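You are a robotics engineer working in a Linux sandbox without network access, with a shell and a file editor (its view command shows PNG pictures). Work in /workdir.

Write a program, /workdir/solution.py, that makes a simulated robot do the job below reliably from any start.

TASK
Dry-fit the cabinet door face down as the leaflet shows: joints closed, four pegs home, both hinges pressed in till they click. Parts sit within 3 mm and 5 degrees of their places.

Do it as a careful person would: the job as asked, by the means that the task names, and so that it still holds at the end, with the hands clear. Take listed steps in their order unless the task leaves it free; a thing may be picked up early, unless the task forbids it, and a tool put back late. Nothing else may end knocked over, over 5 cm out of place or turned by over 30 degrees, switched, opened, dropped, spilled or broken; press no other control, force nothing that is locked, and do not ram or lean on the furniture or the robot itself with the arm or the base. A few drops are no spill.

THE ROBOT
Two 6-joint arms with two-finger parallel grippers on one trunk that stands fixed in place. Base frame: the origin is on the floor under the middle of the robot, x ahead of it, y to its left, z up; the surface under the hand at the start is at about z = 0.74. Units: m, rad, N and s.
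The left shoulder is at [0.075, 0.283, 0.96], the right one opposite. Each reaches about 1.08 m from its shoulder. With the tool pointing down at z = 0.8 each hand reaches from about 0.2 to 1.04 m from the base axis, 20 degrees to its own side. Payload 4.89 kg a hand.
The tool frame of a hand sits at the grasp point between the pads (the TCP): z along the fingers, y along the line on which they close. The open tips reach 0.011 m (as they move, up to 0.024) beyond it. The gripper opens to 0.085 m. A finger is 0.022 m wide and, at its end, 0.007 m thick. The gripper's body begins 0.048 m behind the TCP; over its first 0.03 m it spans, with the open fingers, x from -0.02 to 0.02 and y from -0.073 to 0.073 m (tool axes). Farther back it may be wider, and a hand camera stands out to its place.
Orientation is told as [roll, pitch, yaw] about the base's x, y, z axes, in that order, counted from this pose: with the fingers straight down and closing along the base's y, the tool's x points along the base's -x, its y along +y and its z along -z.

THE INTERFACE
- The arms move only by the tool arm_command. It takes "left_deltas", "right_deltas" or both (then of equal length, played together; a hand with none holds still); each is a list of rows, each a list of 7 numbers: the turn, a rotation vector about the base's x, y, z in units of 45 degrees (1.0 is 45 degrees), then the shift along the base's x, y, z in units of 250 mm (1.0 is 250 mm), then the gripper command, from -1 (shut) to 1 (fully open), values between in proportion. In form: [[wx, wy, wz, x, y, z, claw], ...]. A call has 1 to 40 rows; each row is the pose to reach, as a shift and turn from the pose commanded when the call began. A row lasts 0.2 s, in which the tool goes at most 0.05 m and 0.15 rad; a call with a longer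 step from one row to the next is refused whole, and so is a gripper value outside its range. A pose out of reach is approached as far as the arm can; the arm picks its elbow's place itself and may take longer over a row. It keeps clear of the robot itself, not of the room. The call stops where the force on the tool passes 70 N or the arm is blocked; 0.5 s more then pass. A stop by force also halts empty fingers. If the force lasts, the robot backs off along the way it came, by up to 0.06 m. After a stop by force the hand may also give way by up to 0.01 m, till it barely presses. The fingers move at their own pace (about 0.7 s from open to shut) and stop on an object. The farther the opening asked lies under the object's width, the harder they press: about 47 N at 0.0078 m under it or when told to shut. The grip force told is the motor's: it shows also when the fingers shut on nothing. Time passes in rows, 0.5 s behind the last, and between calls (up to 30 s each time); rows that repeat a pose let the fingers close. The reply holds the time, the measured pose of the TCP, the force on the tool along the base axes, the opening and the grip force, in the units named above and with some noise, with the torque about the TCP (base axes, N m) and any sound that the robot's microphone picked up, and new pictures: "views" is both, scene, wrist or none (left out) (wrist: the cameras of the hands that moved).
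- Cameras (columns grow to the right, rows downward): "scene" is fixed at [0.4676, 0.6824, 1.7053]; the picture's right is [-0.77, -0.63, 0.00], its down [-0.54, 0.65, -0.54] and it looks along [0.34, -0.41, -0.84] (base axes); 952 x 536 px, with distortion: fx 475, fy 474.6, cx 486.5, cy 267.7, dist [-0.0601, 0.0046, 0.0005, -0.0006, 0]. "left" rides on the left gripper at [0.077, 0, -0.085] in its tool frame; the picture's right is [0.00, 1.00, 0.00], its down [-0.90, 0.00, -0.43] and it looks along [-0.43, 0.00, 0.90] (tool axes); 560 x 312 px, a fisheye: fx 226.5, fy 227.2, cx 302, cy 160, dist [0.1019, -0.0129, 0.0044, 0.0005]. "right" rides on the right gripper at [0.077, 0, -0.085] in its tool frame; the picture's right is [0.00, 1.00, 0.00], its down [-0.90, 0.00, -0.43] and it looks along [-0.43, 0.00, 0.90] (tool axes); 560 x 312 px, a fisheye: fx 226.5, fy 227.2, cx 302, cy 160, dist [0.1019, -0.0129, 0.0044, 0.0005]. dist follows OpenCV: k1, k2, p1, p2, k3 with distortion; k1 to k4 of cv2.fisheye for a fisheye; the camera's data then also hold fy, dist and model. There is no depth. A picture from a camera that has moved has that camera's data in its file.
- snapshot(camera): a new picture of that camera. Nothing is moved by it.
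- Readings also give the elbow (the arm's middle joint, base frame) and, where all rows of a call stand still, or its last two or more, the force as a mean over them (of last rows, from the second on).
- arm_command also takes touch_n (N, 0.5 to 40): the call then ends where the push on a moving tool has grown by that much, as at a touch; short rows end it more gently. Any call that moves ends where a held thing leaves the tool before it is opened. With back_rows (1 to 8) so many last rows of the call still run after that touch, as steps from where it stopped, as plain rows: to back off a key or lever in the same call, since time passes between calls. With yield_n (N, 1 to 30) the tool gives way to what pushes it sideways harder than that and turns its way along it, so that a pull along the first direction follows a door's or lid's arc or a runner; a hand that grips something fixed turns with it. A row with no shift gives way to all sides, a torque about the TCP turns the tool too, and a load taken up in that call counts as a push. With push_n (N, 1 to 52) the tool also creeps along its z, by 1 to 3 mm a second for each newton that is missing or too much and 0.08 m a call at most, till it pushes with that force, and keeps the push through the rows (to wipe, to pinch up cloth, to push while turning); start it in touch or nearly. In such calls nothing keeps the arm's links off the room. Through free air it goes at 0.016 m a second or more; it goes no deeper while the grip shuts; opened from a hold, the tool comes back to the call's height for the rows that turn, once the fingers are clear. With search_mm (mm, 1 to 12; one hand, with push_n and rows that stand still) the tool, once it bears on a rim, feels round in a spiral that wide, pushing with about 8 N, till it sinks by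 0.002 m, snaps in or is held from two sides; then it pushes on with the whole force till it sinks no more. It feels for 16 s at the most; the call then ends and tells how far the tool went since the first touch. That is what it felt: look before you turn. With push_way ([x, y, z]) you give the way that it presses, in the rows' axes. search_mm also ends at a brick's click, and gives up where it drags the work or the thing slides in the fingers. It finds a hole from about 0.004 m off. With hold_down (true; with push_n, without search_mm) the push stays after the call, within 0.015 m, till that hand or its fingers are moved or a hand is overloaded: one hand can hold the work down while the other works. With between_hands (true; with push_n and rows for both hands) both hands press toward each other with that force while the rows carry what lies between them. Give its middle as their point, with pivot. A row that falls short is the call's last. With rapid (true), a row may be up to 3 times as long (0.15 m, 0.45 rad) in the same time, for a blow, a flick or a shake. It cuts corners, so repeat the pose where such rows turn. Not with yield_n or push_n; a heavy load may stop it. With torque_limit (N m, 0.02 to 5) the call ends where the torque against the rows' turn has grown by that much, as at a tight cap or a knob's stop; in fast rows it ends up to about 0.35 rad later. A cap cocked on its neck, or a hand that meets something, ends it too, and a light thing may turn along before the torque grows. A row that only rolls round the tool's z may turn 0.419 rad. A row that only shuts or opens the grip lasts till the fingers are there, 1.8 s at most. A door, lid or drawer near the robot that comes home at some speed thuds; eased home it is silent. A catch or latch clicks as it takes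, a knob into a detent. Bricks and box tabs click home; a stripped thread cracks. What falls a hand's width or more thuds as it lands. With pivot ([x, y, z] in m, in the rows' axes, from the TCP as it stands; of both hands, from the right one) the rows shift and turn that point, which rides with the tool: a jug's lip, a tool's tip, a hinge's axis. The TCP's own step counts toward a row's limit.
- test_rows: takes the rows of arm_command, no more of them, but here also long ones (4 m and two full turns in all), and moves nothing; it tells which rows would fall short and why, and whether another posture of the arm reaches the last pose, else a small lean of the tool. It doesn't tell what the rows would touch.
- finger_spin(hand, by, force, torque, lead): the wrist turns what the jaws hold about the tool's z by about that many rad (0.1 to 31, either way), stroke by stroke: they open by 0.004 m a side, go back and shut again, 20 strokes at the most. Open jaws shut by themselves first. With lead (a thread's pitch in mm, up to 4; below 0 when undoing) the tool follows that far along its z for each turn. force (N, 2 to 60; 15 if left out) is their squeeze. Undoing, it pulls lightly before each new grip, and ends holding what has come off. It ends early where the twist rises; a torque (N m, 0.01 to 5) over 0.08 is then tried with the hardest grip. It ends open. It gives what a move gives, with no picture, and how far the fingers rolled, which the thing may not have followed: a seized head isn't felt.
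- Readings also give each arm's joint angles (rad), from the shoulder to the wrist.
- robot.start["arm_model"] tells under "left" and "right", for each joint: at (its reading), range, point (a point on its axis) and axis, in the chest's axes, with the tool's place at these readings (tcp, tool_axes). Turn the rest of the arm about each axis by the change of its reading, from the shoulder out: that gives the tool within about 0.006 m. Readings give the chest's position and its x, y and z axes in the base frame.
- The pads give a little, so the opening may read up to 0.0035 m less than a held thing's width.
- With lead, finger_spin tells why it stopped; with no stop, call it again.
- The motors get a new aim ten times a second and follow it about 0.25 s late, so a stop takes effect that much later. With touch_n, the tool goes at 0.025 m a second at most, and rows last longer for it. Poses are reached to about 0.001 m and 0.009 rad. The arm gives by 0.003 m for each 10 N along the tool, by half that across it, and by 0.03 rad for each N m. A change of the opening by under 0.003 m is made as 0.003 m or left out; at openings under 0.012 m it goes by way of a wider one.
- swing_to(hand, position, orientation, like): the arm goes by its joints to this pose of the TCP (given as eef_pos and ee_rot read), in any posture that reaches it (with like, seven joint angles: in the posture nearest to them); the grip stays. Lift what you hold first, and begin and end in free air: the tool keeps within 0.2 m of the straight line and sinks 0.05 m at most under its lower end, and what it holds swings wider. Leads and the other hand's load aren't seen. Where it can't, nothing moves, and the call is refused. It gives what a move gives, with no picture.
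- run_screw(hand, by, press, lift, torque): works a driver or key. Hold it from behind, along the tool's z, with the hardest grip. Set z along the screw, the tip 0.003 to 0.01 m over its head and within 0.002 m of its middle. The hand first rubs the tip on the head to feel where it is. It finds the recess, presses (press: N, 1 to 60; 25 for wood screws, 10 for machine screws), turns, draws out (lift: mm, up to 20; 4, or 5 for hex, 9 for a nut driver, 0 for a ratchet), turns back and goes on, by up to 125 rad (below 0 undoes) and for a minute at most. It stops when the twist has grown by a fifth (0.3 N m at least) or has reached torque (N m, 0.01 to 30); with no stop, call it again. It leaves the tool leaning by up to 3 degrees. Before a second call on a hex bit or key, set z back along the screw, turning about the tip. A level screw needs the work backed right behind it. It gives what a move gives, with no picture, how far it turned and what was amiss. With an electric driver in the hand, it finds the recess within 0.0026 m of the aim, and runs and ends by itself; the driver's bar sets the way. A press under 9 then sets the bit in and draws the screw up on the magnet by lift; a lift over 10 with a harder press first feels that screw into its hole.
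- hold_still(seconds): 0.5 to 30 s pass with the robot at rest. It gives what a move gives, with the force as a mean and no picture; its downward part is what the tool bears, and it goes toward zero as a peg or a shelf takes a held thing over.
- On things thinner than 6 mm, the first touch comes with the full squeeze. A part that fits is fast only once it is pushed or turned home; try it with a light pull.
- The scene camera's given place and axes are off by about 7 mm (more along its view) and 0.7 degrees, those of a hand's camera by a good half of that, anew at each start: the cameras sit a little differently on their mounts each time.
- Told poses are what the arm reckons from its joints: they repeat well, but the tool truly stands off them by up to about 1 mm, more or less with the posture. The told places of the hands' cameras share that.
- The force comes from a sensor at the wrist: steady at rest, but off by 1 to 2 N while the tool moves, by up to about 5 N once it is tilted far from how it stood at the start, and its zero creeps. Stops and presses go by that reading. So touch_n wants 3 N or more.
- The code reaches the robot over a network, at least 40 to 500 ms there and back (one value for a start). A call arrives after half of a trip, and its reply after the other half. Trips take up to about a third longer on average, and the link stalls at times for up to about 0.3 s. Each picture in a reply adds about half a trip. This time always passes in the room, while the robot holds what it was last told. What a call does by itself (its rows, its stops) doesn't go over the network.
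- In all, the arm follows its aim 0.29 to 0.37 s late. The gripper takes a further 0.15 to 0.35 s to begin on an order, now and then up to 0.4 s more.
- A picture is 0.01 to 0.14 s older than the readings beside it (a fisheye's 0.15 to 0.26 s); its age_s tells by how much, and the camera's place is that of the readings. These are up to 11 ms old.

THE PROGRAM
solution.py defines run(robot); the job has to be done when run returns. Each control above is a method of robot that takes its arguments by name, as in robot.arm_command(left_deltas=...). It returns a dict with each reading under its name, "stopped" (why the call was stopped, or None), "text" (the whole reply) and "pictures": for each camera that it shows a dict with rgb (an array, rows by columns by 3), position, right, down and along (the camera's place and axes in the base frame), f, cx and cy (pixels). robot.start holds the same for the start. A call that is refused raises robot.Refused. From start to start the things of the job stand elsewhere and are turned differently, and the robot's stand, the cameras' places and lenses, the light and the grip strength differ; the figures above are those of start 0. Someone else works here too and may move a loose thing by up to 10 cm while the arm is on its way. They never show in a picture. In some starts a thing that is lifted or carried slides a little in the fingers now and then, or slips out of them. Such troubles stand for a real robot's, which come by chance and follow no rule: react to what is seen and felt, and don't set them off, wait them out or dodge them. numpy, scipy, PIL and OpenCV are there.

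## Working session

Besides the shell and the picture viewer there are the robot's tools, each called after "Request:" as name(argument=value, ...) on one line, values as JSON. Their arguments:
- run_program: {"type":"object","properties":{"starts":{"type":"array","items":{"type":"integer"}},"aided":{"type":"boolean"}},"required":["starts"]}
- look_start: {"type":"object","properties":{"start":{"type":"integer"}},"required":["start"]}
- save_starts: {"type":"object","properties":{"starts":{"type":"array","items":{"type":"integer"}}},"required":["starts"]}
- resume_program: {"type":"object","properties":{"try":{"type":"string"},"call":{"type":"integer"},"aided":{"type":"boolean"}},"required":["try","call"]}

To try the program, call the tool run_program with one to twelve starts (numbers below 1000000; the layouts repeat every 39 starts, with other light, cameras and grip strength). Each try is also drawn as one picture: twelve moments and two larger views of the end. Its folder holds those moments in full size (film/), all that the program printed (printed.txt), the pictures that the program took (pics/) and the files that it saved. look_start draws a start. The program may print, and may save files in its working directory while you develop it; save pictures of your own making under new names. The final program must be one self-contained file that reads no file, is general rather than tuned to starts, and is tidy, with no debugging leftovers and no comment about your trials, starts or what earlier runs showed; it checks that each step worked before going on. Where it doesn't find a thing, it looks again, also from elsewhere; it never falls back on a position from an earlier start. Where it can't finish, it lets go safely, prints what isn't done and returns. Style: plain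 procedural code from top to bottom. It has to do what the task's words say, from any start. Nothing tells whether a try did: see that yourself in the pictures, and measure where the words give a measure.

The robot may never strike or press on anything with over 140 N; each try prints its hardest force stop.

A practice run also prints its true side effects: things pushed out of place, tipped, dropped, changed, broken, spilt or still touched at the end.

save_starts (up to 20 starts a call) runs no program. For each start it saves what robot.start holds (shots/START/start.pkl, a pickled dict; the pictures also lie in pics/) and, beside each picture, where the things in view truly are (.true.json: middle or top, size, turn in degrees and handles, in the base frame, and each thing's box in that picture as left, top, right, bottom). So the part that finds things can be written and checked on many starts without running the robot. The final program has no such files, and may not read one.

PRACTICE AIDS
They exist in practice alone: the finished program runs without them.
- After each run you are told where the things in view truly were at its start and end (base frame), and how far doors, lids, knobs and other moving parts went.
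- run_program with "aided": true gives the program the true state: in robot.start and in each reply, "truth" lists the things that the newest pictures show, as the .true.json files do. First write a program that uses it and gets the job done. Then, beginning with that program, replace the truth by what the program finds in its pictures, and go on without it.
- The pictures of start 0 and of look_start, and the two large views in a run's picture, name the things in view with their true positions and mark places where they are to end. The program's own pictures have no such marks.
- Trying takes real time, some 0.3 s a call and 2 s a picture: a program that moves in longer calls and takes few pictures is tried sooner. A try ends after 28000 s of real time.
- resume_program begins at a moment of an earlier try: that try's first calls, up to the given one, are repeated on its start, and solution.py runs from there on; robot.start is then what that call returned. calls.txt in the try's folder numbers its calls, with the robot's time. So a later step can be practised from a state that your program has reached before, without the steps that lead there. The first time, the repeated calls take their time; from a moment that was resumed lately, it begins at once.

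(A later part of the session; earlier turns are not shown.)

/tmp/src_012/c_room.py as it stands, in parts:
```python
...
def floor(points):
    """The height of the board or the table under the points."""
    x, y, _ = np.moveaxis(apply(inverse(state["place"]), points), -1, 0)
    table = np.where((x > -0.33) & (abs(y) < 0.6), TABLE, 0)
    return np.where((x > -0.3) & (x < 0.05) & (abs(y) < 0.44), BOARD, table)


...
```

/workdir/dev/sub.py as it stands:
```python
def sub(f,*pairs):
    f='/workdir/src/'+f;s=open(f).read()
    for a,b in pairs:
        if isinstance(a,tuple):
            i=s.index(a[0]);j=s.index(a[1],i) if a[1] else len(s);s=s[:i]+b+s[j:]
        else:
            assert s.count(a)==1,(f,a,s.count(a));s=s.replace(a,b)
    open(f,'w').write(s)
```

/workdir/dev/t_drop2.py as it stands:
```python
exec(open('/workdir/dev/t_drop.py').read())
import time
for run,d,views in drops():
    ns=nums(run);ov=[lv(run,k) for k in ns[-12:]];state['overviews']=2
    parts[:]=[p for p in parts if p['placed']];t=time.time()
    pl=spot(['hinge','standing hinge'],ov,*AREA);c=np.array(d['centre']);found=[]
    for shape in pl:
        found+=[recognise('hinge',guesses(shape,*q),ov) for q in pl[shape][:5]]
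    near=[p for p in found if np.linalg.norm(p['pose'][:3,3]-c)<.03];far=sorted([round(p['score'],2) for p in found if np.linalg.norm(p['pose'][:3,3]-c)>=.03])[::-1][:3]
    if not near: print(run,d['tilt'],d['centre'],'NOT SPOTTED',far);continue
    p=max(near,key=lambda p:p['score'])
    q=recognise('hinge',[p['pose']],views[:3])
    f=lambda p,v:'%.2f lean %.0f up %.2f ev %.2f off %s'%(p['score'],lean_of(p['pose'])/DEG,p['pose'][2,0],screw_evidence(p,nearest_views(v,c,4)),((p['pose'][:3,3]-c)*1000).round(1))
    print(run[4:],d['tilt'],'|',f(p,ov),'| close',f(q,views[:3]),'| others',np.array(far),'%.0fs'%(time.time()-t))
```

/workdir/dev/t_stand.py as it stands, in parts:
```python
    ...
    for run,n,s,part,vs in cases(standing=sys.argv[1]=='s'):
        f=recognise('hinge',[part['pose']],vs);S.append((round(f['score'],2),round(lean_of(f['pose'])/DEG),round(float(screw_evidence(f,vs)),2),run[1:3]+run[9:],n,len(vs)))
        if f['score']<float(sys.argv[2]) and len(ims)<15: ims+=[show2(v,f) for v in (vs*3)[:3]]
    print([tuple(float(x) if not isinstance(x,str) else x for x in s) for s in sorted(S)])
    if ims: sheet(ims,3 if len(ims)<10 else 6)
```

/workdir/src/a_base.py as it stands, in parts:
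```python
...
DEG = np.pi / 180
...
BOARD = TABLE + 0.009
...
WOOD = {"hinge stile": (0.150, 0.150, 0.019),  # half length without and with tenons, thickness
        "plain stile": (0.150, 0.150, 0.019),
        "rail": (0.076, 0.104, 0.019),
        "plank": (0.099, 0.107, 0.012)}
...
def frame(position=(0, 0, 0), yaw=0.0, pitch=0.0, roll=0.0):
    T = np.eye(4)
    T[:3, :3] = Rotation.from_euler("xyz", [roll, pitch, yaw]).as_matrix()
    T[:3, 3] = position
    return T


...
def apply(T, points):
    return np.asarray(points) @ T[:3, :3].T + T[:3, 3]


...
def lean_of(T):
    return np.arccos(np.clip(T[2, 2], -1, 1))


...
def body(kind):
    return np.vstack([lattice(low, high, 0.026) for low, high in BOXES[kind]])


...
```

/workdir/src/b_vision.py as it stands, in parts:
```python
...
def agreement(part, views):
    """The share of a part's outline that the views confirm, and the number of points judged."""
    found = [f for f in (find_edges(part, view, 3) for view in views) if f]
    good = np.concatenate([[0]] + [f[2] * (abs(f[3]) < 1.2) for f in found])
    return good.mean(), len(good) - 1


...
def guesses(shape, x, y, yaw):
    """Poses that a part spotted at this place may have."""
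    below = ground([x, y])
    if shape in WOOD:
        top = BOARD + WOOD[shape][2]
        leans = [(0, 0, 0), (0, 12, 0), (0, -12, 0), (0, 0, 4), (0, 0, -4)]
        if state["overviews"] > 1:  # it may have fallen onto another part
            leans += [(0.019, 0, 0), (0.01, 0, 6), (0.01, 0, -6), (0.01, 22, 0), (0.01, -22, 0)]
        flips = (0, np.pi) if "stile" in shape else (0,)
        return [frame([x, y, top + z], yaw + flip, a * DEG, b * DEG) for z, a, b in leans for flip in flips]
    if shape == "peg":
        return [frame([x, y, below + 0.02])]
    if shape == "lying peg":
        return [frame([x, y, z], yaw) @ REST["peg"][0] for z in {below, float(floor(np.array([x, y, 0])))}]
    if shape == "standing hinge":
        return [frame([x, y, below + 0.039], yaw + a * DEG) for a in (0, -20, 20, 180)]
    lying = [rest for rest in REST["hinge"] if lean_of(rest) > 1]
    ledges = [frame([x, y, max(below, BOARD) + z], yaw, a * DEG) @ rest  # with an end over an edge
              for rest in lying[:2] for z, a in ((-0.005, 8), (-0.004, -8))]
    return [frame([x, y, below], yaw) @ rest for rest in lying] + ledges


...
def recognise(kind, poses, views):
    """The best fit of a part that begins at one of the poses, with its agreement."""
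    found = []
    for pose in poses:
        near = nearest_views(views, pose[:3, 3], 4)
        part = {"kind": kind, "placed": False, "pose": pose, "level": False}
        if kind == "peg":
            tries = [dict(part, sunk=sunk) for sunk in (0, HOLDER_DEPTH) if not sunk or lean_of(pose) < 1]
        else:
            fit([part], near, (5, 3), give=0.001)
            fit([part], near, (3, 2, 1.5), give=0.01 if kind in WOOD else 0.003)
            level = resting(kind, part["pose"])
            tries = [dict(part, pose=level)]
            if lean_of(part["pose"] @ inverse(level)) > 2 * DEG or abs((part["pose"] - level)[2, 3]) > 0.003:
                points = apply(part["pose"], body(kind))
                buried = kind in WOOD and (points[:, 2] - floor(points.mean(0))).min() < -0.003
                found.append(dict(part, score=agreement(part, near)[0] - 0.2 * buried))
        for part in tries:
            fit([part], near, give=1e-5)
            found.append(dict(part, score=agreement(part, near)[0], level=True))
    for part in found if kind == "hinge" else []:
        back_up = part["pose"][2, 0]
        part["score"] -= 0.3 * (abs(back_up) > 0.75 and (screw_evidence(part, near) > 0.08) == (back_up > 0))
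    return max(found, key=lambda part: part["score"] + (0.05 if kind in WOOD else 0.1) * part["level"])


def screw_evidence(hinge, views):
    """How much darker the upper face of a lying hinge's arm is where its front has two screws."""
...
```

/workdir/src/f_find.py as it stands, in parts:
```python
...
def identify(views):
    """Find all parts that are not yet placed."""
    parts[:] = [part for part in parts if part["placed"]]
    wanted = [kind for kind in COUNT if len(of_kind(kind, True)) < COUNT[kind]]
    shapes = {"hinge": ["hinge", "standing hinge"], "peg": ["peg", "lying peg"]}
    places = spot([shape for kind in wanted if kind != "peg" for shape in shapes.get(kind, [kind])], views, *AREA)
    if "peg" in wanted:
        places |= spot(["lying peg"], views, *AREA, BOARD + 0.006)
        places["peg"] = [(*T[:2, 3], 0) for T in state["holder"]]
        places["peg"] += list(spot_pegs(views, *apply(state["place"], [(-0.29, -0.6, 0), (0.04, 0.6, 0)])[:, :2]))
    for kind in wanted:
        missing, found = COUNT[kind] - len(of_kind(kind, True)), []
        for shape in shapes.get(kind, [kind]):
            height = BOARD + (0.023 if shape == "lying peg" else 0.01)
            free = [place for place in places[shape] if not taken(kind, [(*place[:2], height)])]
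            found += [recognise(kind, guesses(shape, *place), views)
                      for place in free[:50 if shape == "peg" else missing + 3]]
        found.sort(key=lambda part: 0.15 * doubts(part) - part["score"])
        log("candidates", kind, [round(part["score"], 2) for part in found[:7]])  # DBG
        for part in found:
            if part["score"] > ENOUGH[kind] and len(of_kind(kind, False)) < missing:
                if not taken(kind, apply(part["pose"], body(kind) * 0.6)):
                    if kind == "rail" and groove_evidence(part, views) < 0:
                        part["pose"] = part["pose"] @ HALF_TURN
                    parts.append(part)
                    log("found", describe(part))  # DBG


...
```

```bash
cd /workdir; grep "hinge" runs/012_start92/trace.txt | grep "take\|confirm\|found" | cut -c1-200; python3 dev/t_stand.py l 0.73 > /dev/null
```

```text
## [48 97s] found hinge [0.9461 0.4881 0.761 ] yaw -38.7 lean 104.0
## [48 97s] found hinge [0.9076 0.6414 0.7556] yaw -167.7 lean 109.6
## [415 894s] take hinge [0.9076 0.6414 0.7556] yaw -167.7 lean 109.6 left cost 5.8 tool [0.91  0.643 0.777] [-2. -9. 13.] -> [0.652 0.434 0.782] [  0. -15. 150.] False
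## [422 912s] confirm hinge 0.65 hinge [0.9081 0.6397 0.752 ] yaw -166.6 lean 104.0 moved [ 0.5 -1.8 -3.6] 1.19deg
## [422 912s] take hinge [0.9081 0.6397 0.752 ] yaw -166.6 lean 104.0 left cost 6.8 tool [0.913 0.641 0.775] [-0.  0. 13.] -> [0.649 0.436 0.784] [  0.   0. 150.] False
## [429 926s] confirm hinge 0.61 hinge [0.9065 0.6397 0.752 ] yaw -166.6 lean 104.0 moved [-1.6  0.   0. ] 0.01deg
## [438 947s] take hinge [0.6529 0.4335 0.761 ] yaw -30.0 lean 104.0 left cost 3.5 tool [0.646 0.438 0.776] [  0. -52. -30.] -> [0.622 0.476 0.792] [  0.  52. 150.] False
## [445 963s] confirm hinge 0.84 hinge [0.6538 0.4339 0.7615] yaw -29.7 lean 105.8 moved [1.  0.4 0.5] 0.30deg
## [460 997s] take hinge [0.6362 0.4674 0.788 ] yaw 150.0 lean 0.0 left cost 0.8 tool [0.637 0.467 0.795] [  0. -25. 150.] -> [0.901 0.109 0.802] [  0. -25.  -0.] True
## [467 1010s] confirm hinge 0.66 hinge [0.6395 0.4671 0.788 ] yaw 151.8 lean 0.0 moved [ 3.3 -0.4  0. ] 1.78deg
## [486 1046s] take hinge [0.9461 0.4881 0.761 ] yaw -38.7 lean 104.0 left cost 3.5 tool [0.94  0.493 0.776] [ -0.  52. 141.] -> [0.639 0.526 0.792] [ -0. -52. -30.] False
## [493 1061s] confirm hinge 0.95 hinge [0.9477 0.4887 0.7556] yaw -34.8 lean 97.6 moved [ 1.6  0.6 -5.4] 3.90deg
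## [493 1061s] take hinge [0.9477 0.4887 0.7556] yaw -34.8 lean 97.6 left cost 5.6 tool [0.945 0.491 0.777] [  0. -14. -35.] -> [0.647 0.484 0.782] [  0. -20.   0.] False
## [500 1077s] confirm hinge 0.99 hinge [0.9476 0.4892 0.7558] yaw -34.8 lean 96.2 moved [-0.1  0.5  0.2] 0.02deg
## [509 1096s] take hinge [0.6529 0.4844 0.761 ] yaw -0.0 lean 104.0 left cost 3.5 tool [0.645 0.484 0.776] [  0. -52.   0.] -> [0.639 0.526 0.792] [  0.  52. 150.] False
## [515 1106s] confirm hinge 0.84 hinge [0.6538 0.4844 0.761 ] yaw -0.3 lean 104.0 moved [0.8 0.  0. ] -0.30deg
## [530 1138s] take hinge [0.653  0.5183 0.788 ] yaw 150.0 lean 0.0 left cost 0.7 tool [0.654 0.518 0.795] [  0. -25. 150.] -> [0.901 0.249 0.802] [  0. -25.  -0.] True
## [537 1152s] confirm hinge 0.67 hinge [0.6556 0.5184 0.788 ] yaw 149.9 lean 0.0 moved [2.6 0.1 0. ] -0.13deg
```

View /tmp/a.png

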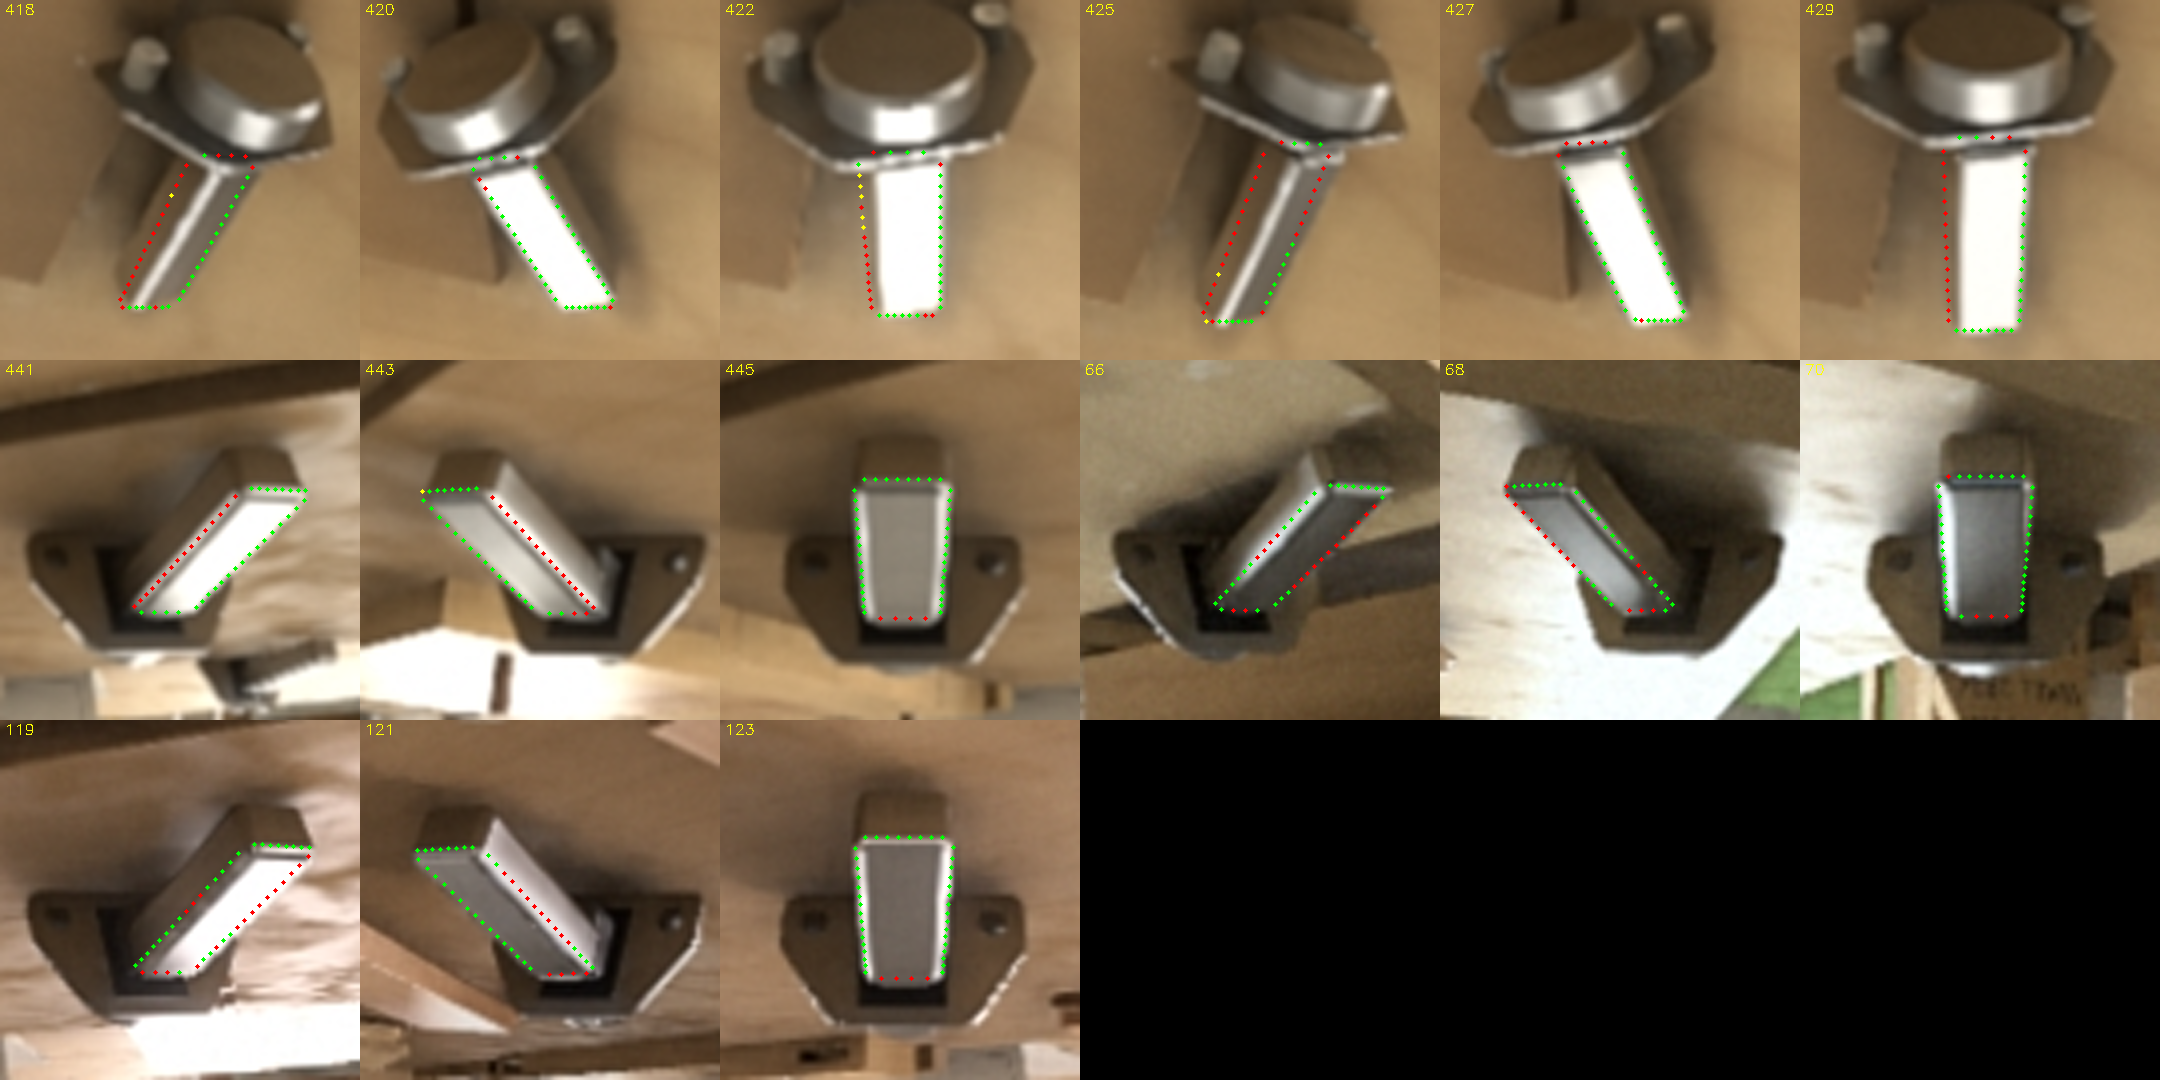

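```bash
cd /workdir; python3 - <<'EOF'
exec(open('dev/sub.py').read())
sub('b_vision.py',('''    ledges = [frame([x, y, max(below, BOARD) + z], yaw, a * DEG) @ rest  # with an end over an edge
              for rest in lying[:2] for z, a in ((-0.005, 8), (-0.004, -8))]
''','''    ledges = [frame([x, y, max(below, BOARD) - 0.0045], yaw, a * DEG, b * DEG) @ rest  # partly over an edge
              for rest in lying[:2] for a, b in ((8, 0), (-8, 0), (-3, 11), (-3, -11))]
'''),
(('''                points = apply(part["pose"], body(kind))
                buried''','''        for part in tries:'''),'''                found.append(dict(part, score=agreement(part, near)[0]))
'''),
(('''    for part in found if kind == "hinge" else []:''','''    return max(found, key=lambda part: part["score"] + (0.05'''),'''    for part in found:
        points, back_up = apply(part["pose"], body(kind)), part["pose"][2, 0]
        if kind in WOOD:
            part["score"] -= 0.2 * ((points[:, 2] - floor(points.mean(0))).min() < -0.003)
        elif kind == "hinge":
            part["score"] -= 0.2 * ((points[:, 2] - floor(points)).min() < -0.005)
            part["score"] -= 0.3 * (abs(back_up) > 0.75 and (screw_evidence(part, near) > 0.08) == (back_up > 0))
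'''))
s=open('dev/t_stand.py').read()
s=s.replace("f=recognise('hinge',[part['pose']],vs);S.append((round(f['score'],2),round(lean_of(f['pose'])/DEG),round(float(screw_evidence(f,vs)),2),","b=part['pose'];f=recognise('hinge',[b]+(guesses('hinge',*b[:2,3],np.arctan2(-b[1,2],-b[0,2])) if lean_of(b)>1 else []),vs);S.append((round(f['score'],2),round(lean_of(f['pose'])/DEG),round(float(np.arctan2(f['pose'][2,1],f['pose'][2,0])/DEG)),round(f['pose'][2,3],3),")
s=s.replace("print([tuple(float(x) if not isinstance(x,str) else x for x in s) for s in sorted(S)])","print(' | '.join(' '.join(str(x) for x in s[:-1]) for s in sorted(S)))")
open('dev/t_stand.py','w').write(s)
EOF
sed -n '/^def recognise/,/^def screw/p' src/b_vision.py; time python3 dev/t_stand.py l 0; python3 dev/t_drop2.py | cut -c1-150
```

```text
def recognise(kind, poses, views):
    """The best fit of a part that begins at one of the poses, with its agreement."""
    found = []
    for pose in poses:
        near = nearest_views(views, pose[:3, 3], 4)
        part = {"kind": kind, "placed": False, "pose": pose, "level": False}
        if kind == "peg":
            tries = [dict(part, sunk=sunk) for sunk in (0, HOLDER_DEPTH) if not sunk or lean_of(pose) < 1]
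        else:
            fit([part], near, (5, 3), give=0.001)
            fit([part], near, (3, 2, 1.5), give=0.01 if kind in WOOD else 0.003)
            level = resting(kind, part["pose"])
            tries = [dict(part, pose=level)]
            if lean_of(part["pose"] @ inverse(level)) > 2 * DEG or abs((part["pose"] - level)[2, 3]) > 0.003:
                found.append(dict(part, score=agreement(part, near)[0]))
        for part in tries:
            fit([part], near, give=1e-5)
            found.append(dict(part, score=agreement(part, near)[0], level=True))
    for part in found:
        points, back_up = apply(part["pose"], body(kind)), part["pose"][2, 0]
        if kind in WOOD:
            part["score"] -= 0.2 * ((points[:, 2] - floor(points.mean(0))).min() < -0.003)
        elif kind == "hinge":
            part["score"] -= 0.2 * ((points[:, 2] - floor(points)).min() < -0.005)
            part["score"] -= 0.3 * (abs(back_up) > 0.75 and (screw_evidence(part, near) > 0.08) == (back_up > 0))
    return max(found, key=lambda part: part["score"] + (0.05 if kind in WOOD else 0.1) * part["level"])


def screw_evidence(hinge, views):
0.08 0 102 0.788 139 110 | 0.67 109 4 0.756 1292 422 | 0.69 110 0 0.753 1292 429 | 0.7 104 0 0.761 1292 445 | 0.71 104 0 0.752 131 70 | 0.72 104 0 0.761 138 123 | 0.75 104 0 0.752 139 70 | 0.79 104 0 0.761 1298 560 | 0.79 104 0 0.761 1312 109 | 0.79 104 0 0.761 133 107 | 0.8 104 0 0.761 138 107 | 0.81 101 0 0.763 1312 92 | 0.82 108 2 0.758 1311 91 | 0.83 104 0 0.761 138 69 | 0.84 104 0 0.761 1292 515 | 0.84 107 -9 0.755 1298 545 | 0.85 104 0 0.761 1293 570 | 0.87 104 0 0.761 130 109 | 0.88 104 0 0.761 135 84 | 0.89 104 0 0.761 1298 135 | 0.89 104 0 0.761 133 54 | 0.9 104 0 0.761 1310 54 | 0.9 104 0 0.761 133 92 | 0.9 104 0 0.761 139 55 | 0.9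 111 -8 0.757 1285 605 | 0.91 104 0 0.761 1285 521 | 0.91 104 0 0.761 1317 54 | 0.91 104 0 0.761 1317 92 | 0.91 104 0 0.761 138 54 | 0.91 112 -1 0.758 1293 613 | 0.92 104 0 0.761 1285 566 | 0.92 104 0 0.761 1285 621 | 0.92 104 0 0.761 1293 554 | 0.92 104 0 0.761 1316 94 | 0.92 107 -11 0.756 130 94 | 0.93 104 0 0.761 1298 500 | 0.93 104 0 0.761 131 54 | 0.93 104 0 0.761 131 110 | 0.93 104 0 0.761 1316 55 | 0.93 104 0 0.761 1318 95 | 0.94 104 0 0.761 130 55 | 0.94 104 0 0.761 1318 55 | 0.94 104 0 0.761 135 54 | 0.95 104 0 0.761 1285 666 | 0.95 104 0 0.761 1311 55 | 0.95 104 0 0.761 1311 106 | 0.95 104 0 0.761 1312 54 | 0.95 104 0 0.761 1318 111 | 0.95 110 0 0.758 135 67 | 0.96 104 0 0.761 1293 658 | 0.98 95 0 0.755 1292 493 | 0.99 96 1 0.756 1292 500
start0 96 | 0.73 lean 96 up -0.99 ev 0.13 off [ 0.   0.6 -0. ] | close 0.70 lean 96 up -0.99 ev 0.26 off [-0.6 -0.4 -0. ] | others [0.86 0.4  0.38] 18
start0 96 | 0.86 lean 96 up -0.99 ev 0.21 off [ 0.6 -0.7 -0. ] | close 0.97 lean 97 up -0.99 ev 0.27 off [ 0.3  0.3 -1.1] | others [0.73 0.4  0.38] 17
start1 0 | 0.67 lean 0 up 0.00 ev 0.07 off [ 1.9 -0.9 -0. ] | close 0.82 lean 0 up 0.00 ev 0.18 off [ 1.2  0.1 -0. ] | others [0.99 0.39 0.38] 18s
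start1 99 | 0.99 lean 99 up -0.55 ev 0.24 off [ 0.5  2.1 -0.5] | close 0.87 lean 99 up -0.55 ev 0.39 off [-0.   2.5 -0.5] | others [0.67 0.39 0.38] 17
start10 96 | 0.85 lean 96 up -0.99 ev 0.33 off [-2.2 -2.  -0. ] | close 0.95 lean 96 up -0.99 ev 0.54 off [-1.  -0.6 -0. ] | others [0.91 0.54 0.37] 1
start10 104 | 0.91 lean 104 up 0.97 ev -0.07 off [ 1.5 -0.4  0. ] | close 0.81 lean 104 up 0.97 ev -0.01 off [2.9 0.  0. ] | others [0.85 0.54 0.37] 1
start11 0 | 0.82 lean 0 up 0.00 ev 0.12 off [-0.9 -0.2 -0. ] | close 0.89 lean 0 up 0.00 ev 0.09 off [-0.9 -0.5 -0. ] | others [0.97 0.38 0.34] 18s
start11 104 | 0.97 lean 104 up 0.97 ev 0.00 off [-0.  -0.3  0. ] | close 0.91 lean 104 up 0.97 ev 0.03 off [ 0.2 -0.3  0. ] | others [0.82 0.38 0.34] 
start12 0 | 0.77 lean 0 up 0.00 ev 0.14 off [-1.1  1.   0. ] | close 0.86 lean 0 up 0.00 ev 0.13 off [-0.5  0.7  0. ] | others [0.83 0.54 0.38] 18s
start12 0 | 0.83 lean 0 up 0.00 ev 0.12 off [-0.8  1.4  0. ] | close 0.89 lean 0 up -0.00 ev 0.33 off [-0.7  0.8 -0. ] | others [0.77 0.54 0.38] 18s
start16 96 | 0.91 lean 96 up -0.99 ev 0.28 off [-1.1  0.5 -0. ] | close 0.84 lean 96 up -0.99 ev 0.45 off [-1.5  1.5 -0. ] | others [0.86 0.43 0.35] 1
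start16 0 | 0.86 lean 0 up 0.00 ev 0.14 off [ 0.7 -0.7 -0. ] | close 0.93 lean 0 up -0.00 ev 0.14 off [ 0.2  0.2 -0. ] | others [0.91 0.43 0.35] 19s
start17 96 | 0.97 lean 99 up -0.97 ev 0.14 off [ 2.2  0.  -3.1] | close 0.89 lean 98 up -0.98 ev 0.57 off [ 0.5  0.8 -1.8] | others [0.38 0.38 0.34] 1
start18 99 | 0.74 lean 96 up -0.99 ev 0.11 off [ 0.6 -1.5 -1.8] | close 0.82 lean 96 up -0.99 ev 0.34 off [-1.4 -1.9  2. ] | others [0.9  0.47 0.41] 1
start18 0 | 0.90 lean 0 up 0.00 ev 0.14 off [ 0.1 -0.   0. ] | close 0.88 lean 0 up 0.00 ev 0.13 off [ 0.3 -0.1  0. ] | others [0.74 0.47 0.41] 17s
013_start3 104 [0.91, 0.518, 0.761] NOT SPOTTED [np.float64(0.86), np.float64(0.44), np.float64(0.44)]
start3 96 | 0.86 lean 96 up -0.99 ev 0.26 off [-1.4 -0.4 -0. ] | close 0.87 lean 96 up -0.99 ev 0.33 off [-2.1 -0.9 -0. ] | others [0.44 0.44 0.39] 17
start5 96 | 0.94 lean 101 up -0.98 ev 0.29 off [ 0.2 -0.9 -0.5] | close 0.78 lean 96 up -0.99 ev 0.40 off [-1.8 -0.6 -0. ] | others [0.95 0.6  0.46] 1
start8 96 | 0.95 lean 96 up -0.99 ev 0.25 off [-0.5 -1.2 -0. ] | close 0.79 lean 96 up -0.99 ev 0.58 off [-1.  -0.5 -0. ] | others [0.42 0.4  0.35] 17
013_start9 104 [0.903, 0.535, 0.761] NOT SPOTTED [np.float64(0.42), np.float64(0.36), np.float64(0.35)]
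real	0m50.332s
user	0m49.340s
sys	0m0.080s
```

```bash
cd /workdir; ls; ls src dev runs; wc -l src/*.py; cat build.py
```

```text
build.py
dev
pics
runs
shots
solution.py
src
start0
dev:
collect.py
crop.py
dbg.py
exp_drop.py
explib.py
geo1.py
geo2.py
geo3.py
mock.py
mont.py
mos.py
motion0.py
plot_layouts.py
sub.py
t_cal.py
t_common.py
t_conf.py
t_drop.py
t_drop2.py
t_fing.py
t_fl.py
t_gap.py
t_hand.py
t_id.py
t_model.py
t_pad.py
t_pad2.py
t_peg.py
t_pegs.py
t_plan.py
t_shift.py
t_spot.py
t_stand.py
t_v.py
t_why.py
t_x.py
vis0.py

runs:
003_start2
004_start2
005_start2
006_start2
007_start0
007_start10
007_start12
007_start13
007_start21
007_start22
007_start24
007_start30
007_start33
007_start36
007_start38
007_start4
008_start7
009_start2
010_start2
011_start39
011_start40
011_start42
011_start43
011_start44
011_start45
011_start46
011_start47
011_start48
011_start49
011_start50
011_start51
012_start85
012_start92
012_start93
012_start98
013_start0
013_start1
013_start10
013_start11
013_start12
013_start16
013_start17
013_start18
013_start3
013_start5
013_start8
013_start9

src:
a_base.py
b_vision.py
c_room.py
d_motion.py
e_plan.py
f_find.py
g_handle.py
h_steps.py
z_run.py
  118 src/a_base.py
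  453 src/b_vision.py
   84 src/c_room.py
  139 src/d_motion.py
  119 src/e_plan.py
  174 src/f_find.py
  132 src/g_handle.py
  392 src/h_steps.py
   58 src/z_run.py
 1669 total
"""python3 build.py [final | CHECKPOINT.pkl]"""
import glob,sys,base64,os
src="".join(open(f).read() for f in sorted(glob.glob('/workdir/src/[a-z]_*.py')))
arg=sys.argv[1] if len(sys.argv)>1 else ''
if arg=='final':
    src="".join(l for l in src.splitlines(True) if not l.rstrip().endswith('# DBG'))
else:
    src+=open('/workdir/dev/dbg.py').read()+"RESUME = %r\nMAX_TROUBLES = %s\nSLIP = %s\n"%(base64.b64encode(open(arg,"rb").read()) if arg else None,os.environ.get("MT",3),os.environ.get("SLIP",0))
open('/workdir/solution.py','w').write(src);compile(src,'s','exec');print(len(src.splitlines()),'lines')
```

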